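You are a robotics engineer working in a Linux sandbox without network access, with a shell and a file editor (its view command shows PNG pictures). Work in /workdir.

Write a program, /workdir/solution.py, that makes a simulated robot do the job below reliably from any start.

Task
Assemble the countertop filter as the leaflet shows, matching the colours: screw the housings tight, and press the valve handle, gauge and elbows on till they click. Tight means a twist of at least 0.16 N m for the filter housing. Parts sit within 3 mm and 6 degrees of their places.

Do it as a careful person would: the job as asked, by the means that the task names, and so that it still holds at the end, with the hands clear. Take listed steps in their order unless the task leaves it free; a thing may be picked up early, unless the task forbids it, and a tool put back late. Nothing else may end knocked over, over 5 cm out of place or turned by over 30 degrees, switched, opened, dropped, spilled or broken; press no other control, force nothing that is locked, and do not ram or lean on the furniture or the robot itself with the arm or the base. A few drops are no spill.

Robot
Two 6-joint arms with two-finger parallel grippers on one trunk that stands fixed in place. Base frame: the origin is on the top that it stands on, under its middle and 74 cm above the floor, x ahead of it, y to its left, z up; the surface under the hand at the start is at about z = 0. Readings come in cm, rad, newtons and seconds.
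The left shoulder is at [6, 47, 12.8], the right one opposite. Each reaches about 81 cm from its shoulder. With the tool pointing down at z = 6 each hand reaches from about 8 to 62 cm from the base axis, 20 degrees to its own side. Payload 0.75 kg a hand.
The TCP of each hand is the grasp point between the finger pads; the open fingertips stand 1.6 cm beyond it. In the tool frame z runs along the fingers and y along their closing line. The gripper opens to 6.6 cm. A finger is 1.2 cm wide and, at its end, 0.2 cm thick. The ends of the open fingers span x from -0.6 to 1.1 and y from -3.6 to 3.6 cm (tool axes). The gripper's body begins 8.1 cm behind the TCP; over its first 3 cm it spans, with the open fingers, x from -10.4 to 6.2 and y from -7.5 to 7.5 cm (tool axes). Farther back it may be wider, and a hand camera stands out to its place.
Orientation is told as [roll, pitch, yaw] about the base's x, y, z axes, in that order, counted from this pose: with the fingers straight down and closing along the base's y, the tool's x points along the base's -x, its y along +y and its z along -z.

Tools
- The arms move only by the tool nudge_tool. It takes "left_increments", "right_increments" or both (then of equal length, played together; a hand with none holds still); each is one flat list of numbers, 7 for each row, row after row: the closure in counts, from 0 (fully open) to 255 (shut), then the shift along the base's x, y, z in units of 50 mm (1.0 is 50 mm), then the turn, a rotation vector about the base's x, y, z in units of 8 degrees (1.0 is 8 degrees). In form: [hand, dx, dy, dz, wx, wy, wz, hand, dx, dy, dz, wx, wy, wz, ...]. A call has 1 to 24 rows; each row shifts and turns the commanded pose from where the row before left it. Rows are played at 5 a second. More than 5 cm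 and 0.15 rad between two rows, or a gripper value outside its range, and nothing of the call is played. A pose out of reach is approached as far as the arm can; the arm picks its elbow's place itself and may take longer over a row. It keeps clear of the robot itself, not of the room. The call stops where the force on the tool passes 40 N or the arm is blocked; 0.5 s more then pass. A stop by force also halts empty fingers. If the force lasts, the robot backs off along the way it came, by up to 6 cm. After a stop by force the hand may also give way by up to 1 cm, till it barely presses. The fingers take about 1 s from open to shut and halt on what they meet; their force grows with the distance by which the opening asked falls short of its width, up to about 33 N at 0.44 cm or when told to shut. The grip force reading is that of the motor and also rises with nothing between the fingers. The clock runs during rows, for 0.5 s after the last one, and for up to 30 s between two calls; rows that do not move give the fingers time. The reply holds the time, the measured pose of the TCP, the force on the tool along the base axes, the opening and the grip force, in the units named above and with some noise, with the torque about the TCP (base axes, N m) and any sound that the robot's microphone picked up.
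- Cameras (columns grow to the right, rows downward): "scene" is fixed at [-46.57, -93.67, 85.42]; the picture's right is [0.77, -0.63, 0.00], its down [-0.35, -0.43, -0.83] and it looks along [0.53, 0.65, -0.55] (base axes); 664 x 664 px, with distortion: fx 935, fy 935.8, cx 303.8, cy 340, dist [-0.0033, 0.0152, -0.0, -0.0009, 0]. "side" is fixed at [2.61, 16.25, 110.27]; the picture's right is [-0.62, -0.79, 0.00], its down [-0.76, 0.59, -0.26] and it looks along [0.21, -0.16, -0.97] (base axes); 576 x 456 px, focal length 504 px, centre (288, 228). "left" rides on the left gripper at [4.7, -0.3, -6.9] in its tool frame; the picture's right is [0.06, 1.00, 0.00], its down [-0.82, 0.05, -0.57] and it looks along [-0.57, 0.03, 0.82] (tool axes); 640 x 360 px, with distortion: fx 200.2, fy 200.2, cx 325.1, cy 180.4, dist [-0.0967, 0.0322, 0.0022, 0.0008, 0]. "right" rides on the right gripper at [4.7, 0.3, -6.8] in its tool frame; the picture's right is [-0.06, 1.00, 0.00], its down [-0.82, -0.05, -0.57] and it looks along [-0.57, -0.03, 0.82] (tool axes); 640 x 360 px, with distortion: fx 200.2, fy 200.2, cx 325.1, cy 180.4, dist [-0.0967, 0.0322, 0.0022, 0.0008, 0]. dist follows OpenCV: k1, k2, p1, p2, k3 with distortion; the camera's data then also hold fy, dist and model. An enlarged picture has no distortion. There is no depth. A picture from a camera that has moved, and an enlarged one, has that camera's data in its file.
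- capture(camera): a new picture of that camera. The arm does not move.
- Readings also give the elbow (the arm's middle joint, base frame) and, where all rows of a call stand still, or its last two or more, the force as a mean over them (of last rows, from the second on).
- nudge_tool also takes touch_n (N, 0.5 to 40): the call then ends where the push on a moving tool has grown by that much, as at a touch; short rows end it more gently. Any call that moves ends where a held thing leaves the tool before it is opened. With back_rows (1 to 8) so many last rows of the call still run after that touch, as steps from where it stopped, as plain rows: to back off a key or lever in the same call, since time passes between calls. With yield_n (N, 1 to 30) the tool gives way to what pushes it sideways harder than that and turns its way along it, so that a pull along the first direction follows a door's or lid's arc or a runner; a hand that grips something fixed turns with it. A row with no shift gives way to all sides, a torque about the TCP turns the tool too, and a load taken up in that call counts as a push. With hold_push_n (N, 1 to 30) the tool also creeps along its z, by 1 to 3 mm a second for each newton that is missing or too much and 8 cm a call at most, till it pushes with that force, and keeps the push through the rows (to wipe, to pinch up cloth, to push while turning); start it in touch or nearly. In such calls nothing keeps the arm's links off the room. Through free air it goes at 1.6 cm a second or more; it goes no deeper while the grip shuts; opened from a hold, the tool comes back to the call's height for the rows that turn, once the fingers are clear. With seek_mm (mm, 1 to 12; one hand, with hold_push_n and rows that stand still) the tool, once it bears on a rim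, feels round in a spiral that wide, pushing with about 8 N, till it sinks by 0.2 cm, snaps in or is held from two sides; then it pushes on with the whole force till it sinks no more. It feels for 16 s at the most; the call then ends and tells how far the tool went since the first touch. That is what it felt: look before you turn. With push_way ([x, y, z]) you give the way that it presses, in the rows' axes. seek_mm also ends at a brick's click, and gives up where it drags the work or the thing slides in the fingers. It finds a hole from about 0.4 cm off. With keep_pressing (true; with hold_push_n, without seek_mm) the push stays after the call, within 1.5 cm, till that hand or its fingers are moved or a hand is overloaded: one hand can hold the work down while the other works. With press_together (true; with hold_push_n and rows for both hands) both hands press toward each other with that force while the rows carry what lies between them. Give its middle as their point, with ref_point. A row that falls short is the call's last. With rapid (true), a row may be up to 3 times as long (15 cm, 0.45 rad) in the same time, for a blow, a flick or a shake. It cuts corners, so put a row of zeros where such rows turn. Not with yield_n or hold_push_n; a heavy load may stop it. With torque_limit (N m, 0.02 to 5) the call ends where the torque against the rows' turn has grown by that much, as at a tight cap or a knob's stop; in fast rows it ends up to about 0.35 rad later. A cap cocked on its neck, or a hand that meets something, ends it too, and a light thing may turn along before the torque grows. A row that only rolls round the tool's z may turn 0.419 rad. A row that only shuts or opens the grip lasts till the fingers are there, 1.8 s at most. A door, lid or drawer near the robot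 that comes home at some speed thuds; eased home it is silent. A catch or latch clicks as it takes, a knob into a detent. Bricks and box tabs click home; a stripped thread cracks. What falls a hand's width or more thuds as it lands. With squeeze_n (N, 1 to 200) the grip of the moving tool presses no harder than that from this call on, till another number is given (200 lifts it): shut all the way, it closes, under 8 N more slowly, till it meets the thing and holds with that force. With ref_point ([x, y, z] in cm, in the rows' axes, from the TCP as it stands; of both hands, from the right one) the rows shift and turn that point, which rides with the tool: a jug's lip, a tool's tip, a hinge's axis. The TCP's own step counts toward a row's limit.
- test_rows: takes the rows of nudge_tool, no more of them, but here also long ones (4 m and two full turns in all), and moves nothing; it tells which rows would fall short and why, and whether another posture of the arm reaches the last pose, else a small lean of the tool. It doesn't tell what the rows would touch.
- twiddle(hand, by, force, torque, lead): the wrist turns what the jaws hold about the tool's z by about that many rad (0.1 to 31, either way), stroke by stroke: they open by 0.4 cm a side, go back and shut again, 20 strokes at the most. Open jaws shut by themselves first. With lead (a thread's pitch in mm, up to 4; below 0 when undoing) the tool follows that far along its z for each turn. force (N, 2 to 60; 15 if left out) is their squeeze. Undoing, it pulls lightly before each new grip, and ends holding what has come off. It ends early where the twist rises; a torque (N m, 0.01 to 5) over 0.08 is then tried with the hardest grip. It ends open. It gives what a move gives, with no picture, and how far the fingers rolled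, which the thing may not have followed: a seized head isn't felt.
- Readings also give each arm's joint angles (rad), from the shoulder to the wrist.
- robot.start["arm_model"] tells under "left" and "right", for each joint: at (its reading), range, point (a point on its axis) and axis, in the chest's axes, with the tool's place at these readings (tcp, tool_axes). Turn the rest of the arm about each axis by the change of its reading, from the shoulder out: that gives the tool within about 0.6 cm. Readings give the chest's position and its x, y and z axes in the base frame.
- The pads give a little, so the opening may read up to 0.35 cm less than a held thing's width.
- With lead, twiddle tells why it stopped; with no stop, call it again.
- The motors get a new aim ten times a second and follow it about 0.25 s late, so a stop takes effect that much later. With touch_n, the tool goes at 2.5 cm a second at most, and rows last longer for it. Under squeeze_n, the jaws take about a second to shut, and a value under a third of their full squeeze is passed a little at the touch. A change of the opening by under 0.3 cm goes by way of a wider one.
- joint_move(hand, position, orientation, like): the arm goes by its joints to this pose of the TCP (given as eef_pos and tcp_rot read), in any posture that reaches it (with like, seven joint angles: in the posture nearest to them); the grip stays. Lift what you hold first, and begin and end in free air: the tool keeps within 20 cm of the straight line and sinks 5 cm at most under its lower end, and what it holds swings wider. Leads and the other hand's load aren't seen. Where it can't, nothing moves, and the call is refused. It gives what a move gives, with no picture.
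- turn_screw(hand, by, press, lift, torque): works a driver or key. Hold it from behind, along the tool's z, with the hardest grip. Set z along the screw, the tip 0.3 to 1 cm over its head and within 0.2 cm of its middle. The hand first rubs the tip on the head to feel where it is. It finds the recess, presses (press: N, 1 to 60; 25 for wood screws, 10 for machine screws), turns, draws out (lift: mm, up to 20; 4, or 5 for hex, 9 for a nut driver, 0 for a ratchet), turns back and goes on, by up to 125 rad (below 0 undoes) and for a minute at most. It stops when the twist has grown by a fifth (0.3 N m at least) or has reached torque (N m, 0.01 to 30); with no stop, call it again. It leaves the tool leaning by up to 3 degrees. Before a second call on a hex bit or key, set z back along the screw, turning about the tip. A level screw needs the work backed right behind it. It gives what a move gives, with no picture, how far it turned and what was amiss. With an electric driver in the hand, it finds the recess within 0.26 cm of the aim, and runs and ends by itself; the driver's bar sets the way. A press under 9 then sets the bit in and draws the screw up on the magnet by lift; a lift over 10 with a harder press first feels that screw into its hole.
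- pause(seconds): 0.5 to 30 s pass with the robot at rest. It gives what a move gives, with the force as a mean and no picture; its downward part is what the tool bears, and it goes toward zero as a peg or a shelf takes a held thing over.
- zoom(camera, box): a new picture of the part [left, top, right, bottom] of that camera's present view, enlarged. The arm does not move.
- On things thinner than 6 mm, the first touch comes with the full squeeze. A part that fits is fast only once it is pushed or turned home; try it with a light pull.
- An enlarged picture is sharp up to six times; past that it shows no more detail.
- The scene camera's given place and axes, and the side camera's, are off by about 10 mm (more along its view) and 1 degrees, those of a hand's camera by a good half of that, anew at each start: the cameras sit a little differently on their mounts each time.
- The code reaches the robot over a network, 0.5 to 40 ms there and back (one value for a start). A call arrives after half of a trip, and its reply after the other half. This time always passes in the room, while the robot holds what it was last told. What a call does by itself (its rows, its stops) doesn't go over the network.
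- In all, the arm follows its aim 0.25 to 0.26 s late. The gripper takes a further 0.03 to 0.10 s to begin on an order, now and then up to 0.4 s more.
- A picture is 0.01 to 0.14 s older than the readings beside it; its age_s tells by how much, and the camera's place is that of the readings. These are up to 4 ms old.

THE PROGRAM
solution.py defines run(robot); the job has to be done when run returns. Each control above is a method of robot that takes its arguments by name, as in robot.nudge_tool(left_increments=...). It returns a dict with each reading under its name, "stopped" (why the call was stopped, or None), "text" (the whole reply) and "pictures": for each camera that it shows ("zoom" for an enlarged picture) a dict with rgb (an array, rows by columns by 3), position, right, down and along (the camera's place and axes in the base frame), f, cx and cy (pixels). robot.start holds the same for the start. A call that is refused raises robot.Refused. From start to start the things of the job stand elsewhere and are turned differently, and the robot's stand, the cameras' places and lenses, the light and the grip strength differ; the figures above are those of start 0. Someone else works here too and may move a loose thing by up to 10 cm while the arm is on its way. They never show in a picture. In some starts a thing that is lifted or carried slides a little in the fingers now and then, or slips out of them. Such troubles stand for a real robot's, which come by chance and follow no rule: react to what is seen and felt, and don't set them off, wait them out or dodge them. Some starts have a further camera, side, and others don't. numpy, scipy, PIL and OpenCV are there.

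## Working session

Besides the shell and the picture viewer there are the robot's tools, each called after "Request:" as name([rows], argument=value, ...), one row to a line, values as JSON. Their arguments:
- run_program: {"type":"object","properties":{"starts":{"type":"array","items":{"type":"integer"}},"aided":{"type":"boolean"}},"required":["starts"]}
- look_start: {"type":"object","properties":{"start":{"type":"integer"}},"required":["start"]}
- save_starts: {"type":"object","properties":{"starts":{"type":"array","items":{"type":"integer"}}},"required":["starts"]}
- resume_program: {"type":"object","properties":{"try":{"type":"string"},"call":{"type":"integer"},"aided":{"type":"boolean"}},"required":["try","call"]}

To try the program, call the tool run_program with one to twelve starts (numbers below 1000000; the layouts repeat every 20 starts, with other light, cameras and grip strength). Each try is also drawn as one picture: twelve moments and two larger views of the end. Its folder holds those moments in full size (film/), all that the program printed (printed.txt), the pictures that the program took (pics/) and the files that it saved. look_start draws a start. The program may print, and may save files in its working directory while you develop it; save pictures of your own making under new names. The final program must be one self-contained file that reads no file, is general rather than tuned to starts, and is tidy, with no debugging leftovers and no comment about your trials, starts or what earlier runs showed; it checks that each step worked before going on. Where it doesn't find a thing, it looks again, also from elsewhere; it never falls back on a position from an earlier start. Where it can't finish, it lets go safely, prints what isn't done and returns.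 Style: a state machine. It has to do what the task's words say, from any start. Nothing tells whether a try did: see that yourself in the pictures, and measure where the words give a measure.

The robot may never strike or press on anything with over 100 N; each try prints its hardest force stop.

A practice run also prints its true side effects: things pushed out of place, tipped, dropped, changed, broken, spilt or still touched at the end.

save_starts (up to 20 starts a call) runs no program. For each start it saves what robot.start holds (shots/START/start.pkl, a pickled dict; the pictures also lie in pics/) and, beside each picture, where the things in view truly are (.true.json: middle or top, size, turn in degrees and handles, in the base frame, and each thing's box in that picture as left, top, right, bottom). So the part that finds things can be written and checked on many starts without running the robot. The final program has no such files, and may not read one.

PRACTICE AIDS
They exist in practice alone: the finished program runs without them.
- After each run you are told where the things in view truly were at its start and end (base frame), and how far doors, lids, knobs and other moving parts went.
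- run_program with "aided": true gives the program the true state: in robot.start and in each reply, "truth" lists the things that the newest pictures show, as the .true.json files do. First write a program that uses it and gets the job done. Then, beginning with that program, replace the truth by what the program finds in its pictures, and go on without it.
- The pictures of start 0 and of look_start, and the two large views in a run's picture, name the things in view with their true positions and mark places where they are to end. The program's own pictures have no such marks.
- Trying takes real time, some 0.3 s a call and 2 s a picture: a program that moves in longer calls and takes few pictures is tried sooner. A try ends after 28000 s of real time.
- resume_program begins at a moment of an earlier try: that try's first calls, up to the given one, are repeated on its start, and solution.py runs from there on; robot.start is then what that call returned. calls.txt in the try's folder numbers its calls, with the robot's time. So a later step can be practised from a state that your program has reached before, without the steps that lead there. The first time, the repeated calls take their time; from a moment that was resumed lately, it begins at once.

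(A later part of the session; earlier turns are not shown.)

```bash
cat /tmp/bash_jobs.1000/5b9cd73ad98d/stdout | head -150; cat /tmp/bash_jobs.1000/5b9cd73ad98d/stderr | tail -20; cd /workdir; wc -l src/*; ls dev
```

```text
016_start0 [(np.float64(0.74), 132), (np.float64(0.67), 63), (np.float64(0.45), 27), (np.float64(0.58), 144), (np.float64(0.79), 218), (np.float64(0.66), 173), (np.float64(0.9), 257), (np.float64(0.88), 110), (np.float64(0.83), 94), (np.float64(0.81), 265), (np.float64(0.8), 248), (np.float64(0.78), 237)]
 foot [-0.111 -0.083] -0.7 [-0.9  0.1 -0.5  0.8 -0.4 -0.1] [-0.9 -0.  -0.4  1.4  2.   0.6]
 leaflet [-0.011 -0.373] -0.5 [1.9 1.7 3.5 0.5]
   sediment 37.7s 0.85/547 [ 0.1  0.  -0.1] | 0.64/89 FALSE[ 28. -46.] | 0.55/101 FALSE[ 20. -23.] | 0.55/79 FALSE[ 53. -20.] | 0.52/58 FALSE[ 53. -27.]
   carbon c 25.6s 0.94/631 [ 0.1 -0.1 -0.1] | 0.42/70 FALSE[37. -7.] | 0.24/3 FALSE[  8. -38.] | 0.35/40 FALSE[37. -2.] | 0.31/22 FALSE[ 28. -39.]
   ceramic  7.3s 0.86/411 [ 0.  -0.2 -0.1] | 0.09/6 FALSE[45. 40.] | 0.22/25 FALSE[23. -7.] | 0.24/33 FALSE[19. -8.] | 0.21/27 FALSE[20. -2.]
   filter h 10.8s 0.56/178 [-0.4 -0.3 -0.3] | 0.48/373 [-0.2 -0.   0.1] | 0.40/158 [-0.4 -0.   0.1] | 0.26/24 FALSE[ 47. -62.] | 0.23/32 FALSE[ 22. -46.]
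   valve ha 1.3s 0.93/211 [-0.3  0.   0.1] 0
   pressure 43.3s 0.62/57 [-0.  -0.2  0.1] -42 | 0.21/4 FALSE[ 42. -11.] | 0.16/2 FALSE[ 53. -27.] | 0.20/4 FALSE[ 42. -63.] | 0.27/11 FALSE[53.  4.]
   red elbo 3.2s 0.81/72 [-0.  -0.3  0.1] 3 | 0.19/5 FALSE[48. 41.]
   blue elb 7.4s 0.87/139 [ 0.1 -0.1  0.1] -1
016_start1 [(np.float64(0.7), 214), (np.float64(0.12), 10), (np.float64(0.12), 4), (np.float64(0.63), 89), (np.float64(0.71), 180), (np.float64(0.6), 144), (np.float64(0.8), 321), (np.float64(0.84), 98), (np.float64(0.86), 131), (np.float64(0.88), 337), (np.float64(0.8), 232), (np.float64(0.76), 214)]
 foot [ 0.69  -0.012] -0.8 [-2.   1.1 -1.5  4.7 -2.1 -1.8] [-0.7 -0.1 -0.6  0.8 -0.  -3.5]
 leaflet [1.017 0.097] 0.3 [1.9 2.3 3.7 0.6]
   sediment 43.9s 0.71/130 [1.  0.3 0.3] | 0.63/143 FALSE[ 18. -25.] | 0.61/80 FALSE[ 30. -45.] | 0.52/77 FALSE[ 50. -28.] | 0.50/81 FALSE[ 38. -44.]
   carbon c 35.1s 0.94/237 [1.1 0.1 0.2] | 0.50/81 FALSE[35.  2.] | 0.45/74 FALSE[34. -2.] | 0.39/76 FALSE[ 33. -13.] | 0.33/32 FALSE[ 36. -21.]
   ceramic  11.6s 0.90/529 [ 0.9  0.  -0.1] | 0.27/25 FALSE[ 37. -21.] | 0.17/11 FALSE[16. 26.] | 0.25/28 FALSE[ 32. -19.] | 0.16/17 FALSE[36.  5.]
   filter h 8.1s 0.64/326 [ 0.6 -0.4 -0.4] | 0.25/21 FALSE[ 40. -64.] | 0.38/149 [0.6 0.1 0.1] | 0.30/61 [ 0.8 -1.1 -0.2] | 0.25/51 FALSE[ 35. -43.]
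   valve ha 2.2s 0.86/145 [0.6 0.3 0.2] -1
   pressure 45.3s 0.23/2 FALSE[ 16. -47.] | 0.39/42 [ 1.2  0.1 -0.2] -11 | 0.32/13 FALSE[49. -1.] | 0.34/17 FALSE[ 18. -22.] | 0.16/3 FALSE[ 50. -34.]
   red elbo 4.3s 0.89/72 [1.  0.1 0.1] -1 | 0.24/7 [-0.1 -1.4  0.1] -7
   blue elb 3.7s 0.91/118 [ 1.1  0.2 -0. ] 1
016_start2 [(np.float64(0.82), 205), (np.float64(0.62), 38), (np.float64(0.6), 60), (np.float64(0.63), 157), (np.float64(0.82), 193), (np.float64(0.71), 190), (np.float64(0.88), 152), (np.float64(0.91), 106), (np.float64(0.79), 64), (np.float64(0.83), 277), (np.float64(0.89), 242), (np.float64(0.82), 242)]
 foot [0.315 0.107] 0.5 [ 0.5  0.1 -0.7 -0.5  0.9  1.3] [ 0.   0.1 -0.5  0.7 -0.5  3.2]
 leaflet [0.759 0.198] 0.9 [1.3 1.9 4.3 0.7]
   sediment 44.4s 0.90/287 [0.  0.2 0.3] | 0.58/183 FALSE[ 35. -22.] | 0.55/91 FALSE[ 35. -40.] | 0.53/75 FALSE[ 56. -20.] | 0.53/69 FALSE[ 56. -25.]
   carbon c 28.2s 0.93/331 [ 0.2  0.2 -0. ] | 0.36/41 FALSE[38. -0.] | 0.38/62 FALSE[22. -2.] | 0.34/37 FALSE[30. -0.] | 0.36/52 FALSE[40. -6.]
   ceramic  15.7s 0.93/529 [ 0.3  0.2 -0. ] | 0.17/10 FALSE[21. 39.] | 0.13/6 FALSE[24. 42.] | 0.27/34 FALSE[25. -2.] | 0.13/8 FALSE[20. 32.]
   filter h 10.1s 0.26/26 FALSE[ 48. -61.] | 0.40/199 [0.4 0.1 0.1] | 0.20/25 FALSE[ 45. -58.] | 0.39/223 [ 0.2 -0.4  0.2] | 0.18/27 FALSE[16. 29.]
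   valve ha 1.6s 0.92/142 [ 0.5  0.1 -0.2] 0 | 0.29/18 FALSE[ 44. -41.]
   pressure 36.8s 0.72/182 [0.3 0.5 0.2] 24 | 0.20/3 FALSE[45. -8.] | 0.16/4 FALSE[ 46. -55.] | 0.13/2 FALSE[ 47. -57.] | 0.20/6 FALSE[55.  7.]
   red elbo 3.8s 0.91/61 [-0.   0.1  0.1] 2
   blue elb 3.3s 0.74/51 [ 0.1 -0.1  0.1] -3
016_start3 [(np.float64(0.81), 211), (np.float64(0.56), 10), (np.float64(0.77), 137), (np.float64(0.67), 151), (np.float64(0.7), 120), (np.float64(0.74), 180), (np.float64(0.87), 351), (np.float64(0.81), 19), (np.float64(0.89), 187), (np.float64(0.91), 290), (np.float64(0.89), 223), (np.float64(0.76), 170)]
 foot [-0.12  -0.074] 0.0 [ 0.9 -0.6 -0.3 -3.   0.3  3.3] [-0.7 -0.2 -0.2  1.4  0.9 -1.6]
 leaflet [ 0.018 -0.114] -0.0 [1.4 1.9 3.7 0.6]
   sediment 40.9s 0.87/333 [-0.  -0.1  0.2] | 0.66/97 FALSE[ 31. -44.] | 0.59/122 FALSE[ 18. -20.] | 0.54/128 FALSE[53. -1.] | 0.58/91 FALSE[ 33. -38.]
   carbon c 27.0s 0.92/552 [-0.  -0.   0.2] | 0.42/70 FALSE[ 39. -13.] | 0.42/87 FALSE[38. -7.] | 0.38/64 FALSE[37. -1.] | 0.37/57 FALSE[36.  6.]
   ceramic  8.1s 0.90/236 [-0.1 -0.1  0.2] | 0.24/27 FALSE[ 43. -18.] | 0.19/16 FALSE[19. 24.] | 0.28/41 FALSE[ 38. -14.] | 0.17/21 FALSE[39. -9.]
   filter h 12.0s 0.57/237 [-0.2 -0.4 -0.5] | 0.46/140 [-0.3 -0.  -0.3] | 0.26/20 FALSE[ 47. -62.] | 0.39/162 [-0.2 -0.2  0. ] | 0.21/18 FALSE[ 41. -63.]
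   valve ha 1.2s 0.92/94 [-0.3 -0.1  0.2] -1
   pressure 33.9s 0.63/71 [ 0.1 -0.1  0.2] 9 | 0.23/5 FALSE[40. 10.] | 0.21/4 FALSE[36. 10.] | 0.25/8 FALSE[53. -5.] | 0.11/1 FALSE[ 44. -56.]
   red elbo 3.5s 0.96/171 [-0.1  0.1 -0.2] -1 | 0.38/22 FALSE[23. 17.]
   blue elb 3.0s 0.93/168 [ 0.3 -0.1 -0.3] 3
   12 src/00_head.py
   95 src/10_geometry.py
  224 src/20_shapes.py
   95 src/25_parts.py
  163 src/30_vision.py
   43 src/40_kinematics.py
  202 src/50_arm.py
   88 src/60_room.py
  155 src/70_search.py
 1077 total
__pycache__
a1.py
base0.py
base1.py
build.sh
c1.py
cfit.pkl
e_survey.py
g1.py
g2.py
g3.py
g4.py
g5.py
g6.py
geo.py
hfit.pkl
lib.py
mont.py
off.py
t1.py
t2.py
t3.py
t4.py
t5.py
t6.py
t7.py
t8.py
t9.py
tab.py
```

```bash
cd /workdir; cat src/00_head.py src/10_geometry.py src/20_shapes.py
```

```text
"""Assemble the countertop filter."""
import itertools
from dataclasses import dataclass, field, replace
from enum import Enum, auto
from functools import cached_property, lru_cache

import cv2
import numpy as np
from scipy.optimize import least_squares
from scipy.spatial import ConvexHull
from scipy.spatial.transform import Rotation


# ---------------------------------------------------------------------------
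# Geometry. Lengths are in cm, angles in rad, poses are 4 x 4 matrices.
# ---------------------------------------------------------------------------

DEG = np.pi / 180
X, Y, Z = np.eye(3)


def turn(vector):
    """The pose that turns by a rotation vector."""
    pose = np.eye(4)
    pose[:3, :3] = cv2.Rodrigues(np.asarray(vector, float))[0]
    return pose


def shift(vector):
    pose = np.eye(4)
    pose[:3, 3] = vector
    return pose


def turn_about(point, vector):
    return shift(point) @ turn(vector) @ shift(-np.asarray(point))


def inverse(pose):
    result = np.eye(4)
    result[:3, :3] = pose[:3, :3].T
    result[:3, 3] = -pose[:3, 3] @ pose[:3, :3]
    return result


def apply(pose, points):
    return np.asarray(points, float) @ pose[:3, :3].T + pose[:3, 3]


def rotation_vector(pose):
    return Rotation.from_matrix(pose[:3, :3]).as_rotvec()


def norm(vectors):
    return np.linalg.norm(vectors, axis=-1)


def unit(vectors):
    return vectors / (norm(vectors)[..., None] + 1e-12)


def wrap(angle, period=2 * np.pi):
    return (angle + period / 2) % period - period / 2


def swing(start, end):
    """The shortest rotation vector from one unit vector to another."""
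    axis = np.cross(start, end)
    return unit(axis) * np.arctan2(norm(axis), start @ end)


def tilt_of(pose):
    return np.arccos(np.clip(pose[2, 2], -1, 1))


def yaw_of(pose):
    """The turn about the vertical that is left when the pose's tilt is taken out."""
    return np.arctan2(pose[1, 0] - pose[0, 1], pose[0, 0] + pose[1, 1])


def upright(place, yaw=0.0):
    return shift(place) @ turn(Z * yaw)


def level(pose):
    return upright(pose[:3, 3], yaw_of(pose))


def blend(start, end, share):
    """A pose on the straight way from one pose to another."""
    return (shift(share * (end[:3, 3] - start[:3, 3]))
            @ turn_about(start[:3, 3], share * rotation_vector(end @ inverse(start))) @ start)


def circle(radius, z=0.0, centre=(0, 0), start=0.0, end=360.0, count=49):
    angles = np.linspace(start, end, count) * DEG
    return np.c_[centre[0] + radius * np.cos(angles), centre[1] + radius * np.sin(angles), np.full(count, z)]


def lathe(profile, centre=(0, 0), count=49):
    """The points of a round body, from its (radius, z) pairs."""
    return np.vstack([circle(radius, z, centre, count=count)[1:] for radius, z in profile])


def box(xs, ys, zs):
    return np.array(list(itertools.product(xs, ys, zs)), float)


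# ---------------------------------------------------------------------------
# What the things look like
# ---------------------------------------------------------------------------

@dataclass(frozen=True)
class Paint:
    """A colour and the step in log(R), log(G), log(B) that marks its border.

    `bounds` takes log(R/G), log(B/G) and log(G), and gives values that are all above zero for this colour.
    """
    bounds: object
    lead: tuple = None
    step: float = 0.15
    leeway: float = 0.12

    def covers(self, logs, strict=False):
        green = logs[..., 1]
        margin = np.minimum.reduce(self.bounds(logs[..., 0] - green, logs[..., 2] - green, green))
        return margin > (0 if strict else -self.leeway)

    def contrast(self, inside, outside):
        change = inside - outside
        return (norm(change) if self.lead is None else change @ np.float32(self.lead)) / self.step


RED = Paint(lambda r, b, g: [r - 0.42, r + b - 0.27], (1, -1.5, 0.5), 0.2)
BLUE = Paint(lambda r, b, g: [b - 0.16, b - r - 0.3], (-0.5, -0.5, 1), 0.2)
SKY = Paint(lambda r, b, g: [b - 0.02, b - r - 0.12], (-1, 0, 1), 0.1, 0.05)
ORANGE = Paint(lambda r, b, g: [r - 0.42, -b - 0.3, 0.27 - abs(r + b)], (1, -1, 0), 0.12)
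YELLOW = Paint(lambda r, b, g: [-b - r - 0.42, r], (-0.5, 1.5, -1), 0.2)
GREENER = Paint(lambda r, b, g: [-r - b - 0.16], (-1, 1, 0), 0.06, 0)
SCALE = Paint(lambda r, b, g: [np.hypot(r - 0.06, b + 0.1) - 0.3], (0, 0, -1), 0.2)
BLACK = Paint(lambda r, b, g: [(4.25 - g) / 6, 0.15 - abs(r - 0.05), 0.17 - abs(b + 0.05)], (0, -1, 0), 0.22, 0.06)
WHITE = Paint(lambda r, b, g: [(g - 4.4) / 8, 0.11 - abs(r - 0.07), 0.12 - abs(b + 0.08)], None, 0.17, 0.04)
CREAM = Paint(WHITE.bounds, (1, 0, 0), 0.08, 0.06)
GREY = Paint(lambda r, b, g: [(g - 4.0) / 8, 0.1 - abs(r), 0.11 - abs(b + 0.04)], (-1, 0, 1), 0.15, 0.05)
GLASS = Paint(lambda r, b, g: [g], None, 0.04)
DARKER = Paint(lambda r, b, g: [g], (0, -1, 0))
SHADE = Paint(lambda r, b, g: [g], None, 0.1)


class Solid:
    """A convex body. Its outline depends on where it is seen from."""

    def __init__(self, points, paint=None, weight=1.0):
        self.points, self.paint, self.weight = np.asarray(points, float), paint, weight

    @cached_property
    def planes(self):
        """The faces, without those that are nearly parallel to a larger one."""
        hull = ConvexHull(self.points)
        corners = self.points[hull.simplices]
        areas = norm(np.cross(corners[:, 1] - corners[:, 0], corners[:, 2] - corners[:, 0]))
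        kept = np.empty((0, 4))
        for plane in hull.equations[np.argsort(-areas)]:
            if (kept[:, :3] @ plane[:3] < 0.97).all():
                kept = np.vstack([kept, plane])
        return kept

    @cached_property
    def middle(self):
        return (self.points.min(0) + self.points.max(0)) / 2

    @cached_property
    def radius(self):
        return norm(self.points - self.middle).max()

    def outline(self, pose):
        """Starts and ends of the border's pieces, with the paint on their left in the picture."""
        seen = apply(pose, self.points)
        points, seen = self.points[seen[:, 2] > 0.5], seen[seen[:, 2] > 0.5]
        if len(points) < 3:
            return points[:0], points[:0]
        order = cv2.convexHull(np.float32(1000 * seen[:, :2] / seen[:, 2:]), clockwise=True, returnPoints=False).ravel()
        return points[order], points[np.roll(order, -1)]

    def hides(self, pose, seen, margin, reach=1.0):
        """Which of the lines of sight, followed to `reach` times their length, pass through the body."""
        normals = self.planes[:, :3] @ pose[:3, :3].T
        room = margin - self.planes[:, 3] + normals @ pose[:3, 3]
        rate = seen @ normals.T
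        crossing = room / np.where(abs(rate) < 1e-9, 1e-9, rate)
        enter = np.where(rate < 0, crossing, 0).max(1)
        leave = np.where(rate >= 0, crossing, reach).min(1)
        return np.maximum(enter, 0) < np.minimum(leave, reach)

    def gap(self, points):
        """A lower bound of the points' distances from the body, below zero inside it."""
        return (points @ self.planes[:, :3].T + self.planes[:, 3]).max(-1)


class Patch:
    """A flat, painted area, given by its border, anticlockwise as seen from the side that it faces."""

    def __init__(self, points, paint, weight=1.0):
        self.points, self.paint, self.weight = np.asarray(points, float), paint, weight
        self.facing = np.cross(self.points[:-1], self.points[1:]).sum(0)

    def outline(self, pose):
        count = len(self.points) - 1 if (inverse(pose)[:3, 3] - self.points[0]) @ self.facing > 0 else 0
        return self.points[:count], self.points[1:count + 1]


class Bore:
    """A round hole along z through which the background shows."""

    def __init__(self, radius, bottom, top, paint, weight=1.0):
        self.rim, self.ends, self.paint, self.weight = circle(radius)[::-1], (bottom, top), paint, weight

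    def outline(self, pose):
        starts, ends = self.rim[:-1].copy(), self.rim[1:].copy()
        wall_shows = ((inverse(pose)[:3, 3] - starts) * starts).sum(1) < 0
        starts[:, 2] = ends[:, 2] = np.where(wall_shows, *self.ends)
        return starts, ends


@dataclass
class Shape:
    solids: list
    borders: list

    @cached_property
    def points(self):
        return np.vstack([solid.points for solid in self.solids])


PLATE_TOP = 3.0
SOCKETS = {"sediment": (-8.8, 2.8), "carbon": (0.0, 2.8), "ceramic": (8.8, 2.8)}
STUBS = {"red": (-12.2, -4.2), "valve": (-4.4, -4.2), "gauge": (4.4, -4.2), "blue": (12.2, -4.2)}


def foot_shape():
    """Its origin is the middle of the plate's top; x runs from IN to OUT, y from the stubs to the sockets."""
    corners = [(x * 13.37, y * 5.17) for x in (-1, 1) for y in (-1, 1)]
    plate = Solid(np.vstack([lathe([(1.63, -2.35), (1.63, -0.15), (1.48, 0)], at, 25) for at in corners]), GREY, 0.4)
    rings = [Patch(circle(3.3, 0, SOCKETS[name], count=97), paint)
             for name, paint in (("sediment", CREAM), ("carbon", BLACK), ("ceramic", ORANGE))]
    discs = [Solid(lathe([(1.1, 0), (1.1, 0.44), (1.04, 0.5)], STUBS[name]), paint)
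             for name, paint in (("red", RED), ("valve", YELLOW), ("blue", BLUE))]
    discs.append(Solid(lathe([(1.1, 0), (1.1, 0.44), (1.04, 0.5)], STUBS["gauge"]), DARKER, 0.3))
    pins = [Solid(lathe([(radius, 0.5), (radius, top - 0.1), (radius - 0.1, top)], STUBS[name], 25), YELLOW, 0.5)
            for name, radius, top in (("red", 0.4, 1.8), ("gauge", 0.55, 1.7), ("blue", 0.4, 1.8))]
    blade = Solid(box((-0.5, 0.5), (-0.2, 0.2), (0.5, 1.5)) + [*STUBS["valve"], 0])
    necks = [Solid(lathe(profile, at, 25)) for at in SOCKETS.values()
             for profile in ([(2.33, 0), (2.33, 1.2)], [(0.65, 0), (0.65, 2.4)])]
    return Shape([*discs, *pins, blade, *necks], [plate, *rings, *discs, *pins])


def leaflet_shape():
    """Its origin is the middle of the lower edge; it leans back toward +x."""
    sheet = [(0, 21, 0), (0, -21, 0), (13.9, -21, 26.3), (13.9, 21, 26.3), (0, 21, 0)]
    return Shape([Solid([*sheet, (19.3, -21, 0), (19.3, 21, 0)])], [Patch(sheet, WHITE)])


def cartridge_shape(paint):
    solids = [Solid(lathe([(radius, bottom), (radius, top)]), paint, weight)
              for radius, bottom, top, weight in ((1.8, 0, 0.5, 1.5), (1.74, 0.5, 7.7, 0.6), (1.8, 7.7, 8.2, 1))]
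    return Shape(solids, [*solids, Patch(circle(1.8, 8.2), SHADE, 0.5), Patch(circle(0.9, 8.2), SHADE, 0.5)])


def housing_shape():
    collar = Solid(lathe([(2.96, 0), (2.96, 1.6)]), SKY)
    tube = Solid(lathe([(2.8, 1.6), (2.8, 9.3)]), GLASS, 0.4)
    lid = [Patch(circle(2.8, 9.3), GLASS, 0.4), Patch(circle(2.5, 9.0), GLASS, 0.4)]
    return Shape([Solid(lathe([(2.96, 0), (2.96, 1.6), (2.8, 9.3)], count=25), GLASS)], [collar, Bore(2.46, 0, 1.6, SKY), tube, *lid])


def handle_shape():
    body = Solid(np.vstack([box((-x, x), (-y, y), [z]) for z, cut in ((0, 0.08), (0.08, 0), (1.52, 0), (1.6, 0.08))
                            for x, y in ((0.54, 0.6 - cut), (2.12 - cut, 0.345 - cut), (2.2 - cut, 0.265 - cut))]), YELLOW)
    slot = Patch([(x * 0.6, y * 0.3, 0) for x, y in ((-1, -1), (-1, 1), (1, 1), (1, -1), (-1, -1))], DARKER)
    return Shape([body], [body, slot])


def gauge_shape():
    head, stem = Solid(lathe([(2.0, 1.3), (2.0, 2.65), (1.9, 2.8)], count=25)), Solid(lathe([(1.1, 0), (1.1, 1.3)], count=13))
    band = np.vstack([circle(1.64, 2.72, start=-40, end=210), circle(1.36, 2.72, start=210, end=-40)])
    return Shape([head, stem], [Patch(np.vstack([band, band[:1]]), SCALE), Patch(circle(0.19, 2.72), DARKER)])


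def gauge_sketch():
    return Shape([], [Patch(circle(1.95, 2.75), WHITE, 0.5), Patch(circle(1.75, 2.72, start=60, end=205), GREENER, 2)])


def elbow_shape(paint):
    """Its spout points along -y."""
    dome = [(0.39 + 0.46 * np.cos(angle), 2.64 + 0.46 * np.sin(angle)) for angle in np.linspace(0, np.pi / 2, 6)]
    sideways = shift(Z * 2.22) @ turn(X * np.pi / 2)
    barrel = Solid(lathe([(0.85, 0), *dome], count=33), paint)
    spout = Solid(apply(sideways, lathe([(0.72, 0), (0.72, 1.9)], count=33)), paint)
    collet = Solid(apply(sideways, lathe([(0.62, 1.95), (0.62, 2.2)], count=13)))
    return Shape([barrel, spout, collet], [barrel, spout])


@lru_cache(maxsize=64)
def finger_shape(width):
    """Both fingers in the tool's frame; their borders are those of the last 3 cm."""
    def section(side, z, xs, ys):
        return box(xs, [side * (width / 2 + 0.06 + y) for y in ys], [z])

    tips, roots = [], []
    for side in (-1, 1):
        middle = section(side, -1.4, (-1.67, 1.41), (0.41, 1.62))
        tips.append(Solid(np.vstack([section(side, 1.6, (-0.38, 0.78), (0, 0.35)), middle]), BLACK))
        roots.append(Solid(np.vstack([middle, section(side, -3.4, (-2.6, 2.1), (0.6, 2.7)),
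                                      section(side, -5.3, (-3.2, 3.1), (0.7, 3.1)), section(side, -7.7, (-2.3, 2.3), (0.7, 3.1))])))
    return Shape(tips + roots, tips)



@lru_cache(maxsize=64)
def hand_points(width):
    """Points all over the fingers, the gripper's body and its cameras, in the tool's frame."""
    def spread(low, high):
        return np.linspace(low, high, int(np.ceil((high - low) / 1.9)) + 1)

    points = [np.linspace(near, far, 4) for solid in finger_shape(width).solids
              for near, far in zip(solid.points, solid.points[4:])]
    points += [(one + other) / 2 for start in (0, 1) for one, other in zip(points[start::4], points[start + 2::4])]
    for extents in (((-2.2, 2.2), (-7.5, 7.5), (-9.6, -7.7)), ((4.3, 6.4), (-1.9, 1.9), (-8.5, -6.6)),
                    ((-10.4, -2.9), (-2.8, 2.8), (-14.2, -10.5)), ((-2.8, 2.8), (-2.8, 2.8), (-15, -13.2))):
        points.append(box(*(spread(*extent) for extent in extents)))
    return np.unique(np.vstack(points).round(2), axis=0)
```

```bash
cd /workdir; cat src/25_parts.py src/30_vision.py
```

```text
# ---------------------------------------------------------------------------
# The parts and the steps of the leaflet
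# ---------------------------------------------------------------------------

@dataclass(frozen=True)
class Pinch:
    """Where the pads can meet a part. Without a closing line, any line across the part's axis will do."""
    point: tuple
    width: float
    line: tuple = None
    effort: float = 0.0


@dataclass(eq=False)
class Kind:
    """`mark` is a point that shows the paint, and `period` the turn after which the part is the same again.

    `entry` and `home` are the heights of its underside over the plate as it meets its seat and as it sits.
    `tumbles` are the turns that lead to the other ways in which it can lie. A `sketch` stands in
    for a shape whose borders are too fine to be seen from afar.
    """
    shape: Shape
    paint: Paint
    mark: tuple
    pinches: list
    period: float
    entry: float
    home: float
    tumbles: list
    clear_share: float = 0.75
    sketch: Shape = None

    @cached_property
    def hull(self):
        return Solid(self.shape.points)

    @cached_property
    def height(self):
        return self.shape.points[:, 2].max()

    def resting(self, attitude, place=(0, 0, 0)):
        """The pose with which it lies, so turned, on a point of a level surface."""
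        lowest = apply(attitude, self.shape.points)[:, 2].min()
        return shift(place - np.r_[apply(attitude, self.hull.middle)[:2], lowest]) @ attitude


def cartridge(paint):
    return Kind(cartridge_shape(paint), paint, (0, 0, 5.0), [Pinch((0, 0, 6.1), 3.5)], 0, 2.4, 0, [X * np.pi / 2])


def elbow(paint):
    pinches = [Pinch((0, 0, 1.6), 1.7, (1, 0, 0)), Pinch((0, -0.68, 2.05), 3.05, (0, 1, 0), 2.0)]
    return Kind(elbow_shape(paint), paint, (0, 0, 2.0), pinches, 2 * np.pi, 1.8, 0.5, [Y * np.pi / 2, -Y * np.pi / 2])


HOUSING = Kind(housing_shape(), SKY, (2.7, 0, 1.2), [Pinch((0, 0, 7.0), 5.6)], 0, 8.2, 0, [X * np.pi / 2, X * np.pi], 0.6)
HANDLE = Kind(handle_shape(), YELLOW, (0, 0, 0.8), [Pinch((0, 0, 0.85), 1.2, (0, 1, 0)), Pinch((0, 0, 0.85), 4.4, (1, 0, 0))],
              np.pi, 1.5, 0.5, [X * np.pi / 2, X * np.pi])
GAUGE = Kind(gauge_shape(), WHITE, (0, 0, 2.7), [Pinch((0, 0, 1.9), 4.0)], 2 * np.pi, 1.7, 0.5, [], sketch=gauge_sketch())
CARTRIDGES = {"sediment": cartridge(WHITE), "carbon": cartridge(BLACK), "ceramic": cartridge(ORANGE)}
ELBOWS = {"red": elbow(RED), "blue": elbow(BLUE)}
FOOT, LEAFLET = foot_shape(), leaflet_shape()
THREAD_LENGTH, THREAD_PITCH = 0.9, 0.3


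@dataclass(eq=False)
class Part:
    """A loose part; it has no pose while it isn't known where it is."""
    kind: Kind
    pose: np.ndarray = None


@dataclass(eq=False)
class Job:
    """A seat on the foot. It is `filled` once its part is on it, and `done` once that part is fast and checked."""
    step: int
    name: str
    kind: Kind
    place: tuple
    filled: bool = False
    done: bool = False
    setbacks: int = 0

    def seat(self, height):
        return shift([*self.place, height])


def list_jobs():
    return [*(Job(2, f"{name} cartridge", kind, SOCKETS[name]) for name, kind in CARTRIDGES.items()),
            *(Job(3, f"housing of the {name} cartridge", HOUSING, place) for name, place in SOCKETS.items()),
            Job(4, "valve handle", HANDLE, STUBS["valve"]),
            Job(5, "gauge", GAUGE, STUBS["gauge"]),
            *(Job(6, f"{name} elbow", kind, STUBS[name]) for name, kind in ELBOWS.items())]

# ---------------------------------------------------------------------------
# Vision: shapes are fitted to the borders of their paint
# ---------------------------------------------------------------------------

class Picture:
    def __init__(self, data):
        self.rgb = cv2.GaussianBlur(np.float32(data["rgb"]), (0, 0), 0.7)
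        self.size = np.array(self.rgb.shape[1::-1])
        self.focal = np.array([data["f"], data.get("fy", data["f"])])
        self.centre = np.array([data["cx"], data["cy"]])
        self.distortion = np.array(data.get("dist", np.zeros(5)), float)
        self.pose = shift(data["position"])
        self.pose[:3, :3] = Rotation.from_matrix(np.array([data["right"], data["down"], data["along"]]).T).as_matrix()

    @cached_property
    def logs(self):
        return np.log(self.rgb + 8)

    def project(self, points):
        """Pixels of points in the camera's frame."""
        x, y = np.moveaxis(np.clip(points[..., :2] / np.maximum(points[..., 2:], 0.1), -4, 4), -1, 0)
        k1, k2, p1, p2, k3 = self.distortion
        r = x * x + y * y
        gain = 1 + r * (k1 + r * (k2 + r * k3))
        return self.centre + self.focal * np.stack([x * gain + 2 * p1 * x * y + p2 * (r + 2 * x * x),
                                                    y * gain + 2 * p2 * x * y + p1 * (r + 2 * y * y)], -1)

    def rays(self, pixels):
        """Lines of sight in the camera's frame."""
        flat = (np.reshape(pixels, (-1, 1, 2)) - self.centre) / self.focal
        flat = cv2.undistortPointsIter(flat, np.eye(3), self.distortion, None, None, (cv2.TERM_CRITERIA_COUNT, 30, 0))
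        return np.c_[flat[:, 0], np.ones(len(flat))]

    def shows(self, pixels, margin=3):
        return ((pixels > margin) & (pixels < self.size - 1 - margin)).all(-1)

    def find_border(self, pixels, normals, paint, reach):
        """How far out along each normal the paint ends, and where such an end was found."""
        offsets = np.arange(-np.ceil(reach) - 3, np.ceil(reach) + 3.1, 0.5)
        where = np.float32(pixels[:, None] + offsets[:, None] * normals[:, None])
        colours = np.maximum(cv2.remap(self.rgb, where, None, cv2.INTER_CUBIC, borderMode=cv2.BORDER_REPLICATE), 0)
        logs = np.log(colours + 8)
        slope = norm(colours[:, 5:-3] - colours[:, 3:-5])
        before, here, after = slope[:, :-2], slope[:, 1:-1], slope[:, 2:]
        inside, outside, offsets = logs[:, :-10], logs[:, 10:], offsets[5:-5]
        contrast = paint.contrast(inside, outside)
        steep = 5 * here > norm(colours[:, :-10] - colours[:, 10:])
        valid = (here >= before) & (here > after) & steep & (contrast > 1) & paint.covers(inside)
        merit = np.where(valid, np.sqrt(np.clip(contrast, 0, 4) * here) * np.exp(-(offsets / reach) ** 2), 0)
        best = np.arange(len(pixels)), merit.argmax(1)
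        bend = np.minimum(before[best] - 2 * here[best] + after[best], -1e-6)
        return offsets[best[1]] + np.clip(0.25 * (before[best] - after[best]) / bend, -0.5, 0.5), valid[best]


def border_samples(picture, shape, pose, blockers):
    """For each border: points of it that show, with their pixels and outward normals."""
    for border in shape.borders:
        starts, ends = border.outline(pose)
        if not len(starts):
            continue
        lengths = norm(unit(apply(pose, ends)) - unit(apply(pose, starts))) * picture.focal[0] + 1e-9
        total = np.r_[0, np.cumsum(lengths)]
        along = np.arange(0, total[-1], np.clip(total[-1] / 150, 1.5, 6))
        piece = np.searchsorted(total, along, "right") - 1
        directions = (ends - starts)[piece]
        points = starts[piece] + directions * ((along - total[piece]) / lengths[piece])[:, None]
        seen = apply(pose, points)
        keep = np.flatnonzero(picture.shows(picture.project(seen)) & (seen[:, 2] > 1))
        for solid in shape.solids:
            if solid is not border and solid.paint is not GLASS and len(keep):
                alike = solid.paint is border.paint
                keep = keep[~solid.hides(pose, seen[keep], 0.03 * alike, 9.0 if alike else 0.995)]
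        for solid, place in blockers:
            if len(keep) and norm(np.cross(unit(seen[keep]), apply(place, solid.middle))).min() < solid.radius:
                keep = keep[~solid.hides(place, seen[keep], 0.08, 9.0 if solid.paint is border.paint else 1.0)]
        if len(keep):
            pixels = picture.project(seen[keep])
            tangents = unit(picture.project(apply(pose, points[keep] + 1e-3 * unit(directions[keep]))) - pixels)
            yield border, points[keep], pixels, np.c_[-tangents[:, 1], tangents[:, 0]]


@dataclass
class Fit:
    """A pose, with the amount of border that should show at it and the amount that does."""
    pose: np.ndarray
    shown: float = 0.0
    expected: float = 0.0
    covariance: np.ndarray = field(default_factory=lambda: np.eye(6))

    @property
    def share(self):
        return self.shown / (self.expected + 4)

    @property
    def merit(self):
        return self.shown - 0.45 * self.expected

    def doubt(self, point):
        """The standard error across z of a point of the shape."""
        rates = np.c_[np.cross(point, [X, Y]), [X, Y]]
        return np.sqrt(np.trace(rates @ self.covariance @ rates.T))


def best_of(fits):
    return max(fits, key=lambda fit: fit.merit + 20 * fit.share, default=Fit(np.eye(4)))


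def sweep(picture, shape, pose, offsets, gap, blockers=()):
    """Find the best shift of a pose, comparing colours `gap` to either side of the borders."""
    shown, expected = np.zeros(len(offsets)), 0.0
    for border, points, _, normals in border_samples(picture, shape, pose, blockers):
        stride = 1 + len(points) // 50
        seen, normals = apply(pose, points[::stride]), normals[::stride]
        pixels = picture.project(np.float32(seen + offsets[:, None]))
        normals = normals * np.maximum(1.5, gap * picture.focal[0] / seen[:, 2:])
        inside, outside = (cv2.remap(picture.logs, np.float32(pixels + way * normals), None, cv2.INTER_LINEAR) for way in (-1, 1))
        evidence = np.clip(border.paint.contrast(inside, outside) / 2, 0, 1) * border.paint.covers(inside)
        shown += border.weight * stride * (evidence * picture.shows(pixels + normals, 0)).sum(1)
        expected += border.weight * stride * len(seen)
    return Fit(shift(offsets[shown.argmax()]) @ pose, shown.max(), expected)


def match_borders(picture, shape, pose, blockers, reach):
    """For each border point that is found: the point, the plane of sight through it, its weight and its spread."""
    found, expected = [np.empty((0, 8))], 0.0
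    for border, points, pixels, normals in border_samples(picture, shape, pose, blockers):
        scale = picture.focal[0] / np.median(apply(pose, points)[:, 2])
        span = np.clip(reach * scale, max(2, 0.05 * scale), 60)
        offsets, valid = picture.find_border(pixels, normals, border.paint, span)
        expected += border.weight * len(points)
        if valid.any():
            pixels, normals = (pixels + offsets[:, None] * normals)[valid], normals[valid]
            rays = picture.rays(pixels)
            planes = np.cross(rays, picture.rays(pixels + np.c_[normals[:, 1], -normals[:, 0]]))
            planes /= (planes * picture.rays(pixels + normals)).sum(1)[:, None]
            found.append(np.c_[points[valid], planes, np.tile([border.weight, span / 3], (len(rays), 1))])
    return np.vstack(found), expected


def fit_shape(picture, shape, guess, prior, blockers=(), reach=0.5, slack=(0.1, 0.1, 0.1, 2, 2, 2)):
    """Refine a shape's pose in the camera's frame.

    `reach` is how far off the guess may look, `slack` how far the pose may turn about and
    shift along the shape's own axes from `prior`.
    """
    pose, stiffness = guess, 1 / np.square(slack)
    for narrowing in (1, 0.7, 0.45, 0.25, 0.12, 0, 0):
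        found, expected = match_borders(picture, shape, pose, blockers, narrowing * reach)
        if len(found) < 10:
            return Fit(guess, 0.0, expected)
        points, planes, trust, spread = found[:, :3], found[:, 3:6], found[:, 6], found[:, 7]
        for _ in range(4):
            seen = apply(pose, points)
            errors = (planes * seen).sum(1) / seen[:, 2]
            rates = planes @ pose[:3, :3] / seen[:, 2:]
            rates = np.c_[np.cross(points, rates), rates]
            weights = trust / (1 + (errors / spread) ** 2) ** 2 / (2 * spread) ** 2
            drift = inverse(prior) @ pose
            covariance = np.linalg.inv(rates.T @ (rates * weights[:, None]) + np.diag(stiffness))
            step = -covariance @ (rates.T @ (weights * errors) + stiffness * np.r_[rotation_vector(drift), drift[:3, 3]])
            pose = pose @ shift(step[3:]) @ turn(step[:3])
    return Fit(pose, trust[abs(errors) < 1.8 * spread].sum(), expected, covariance)
```

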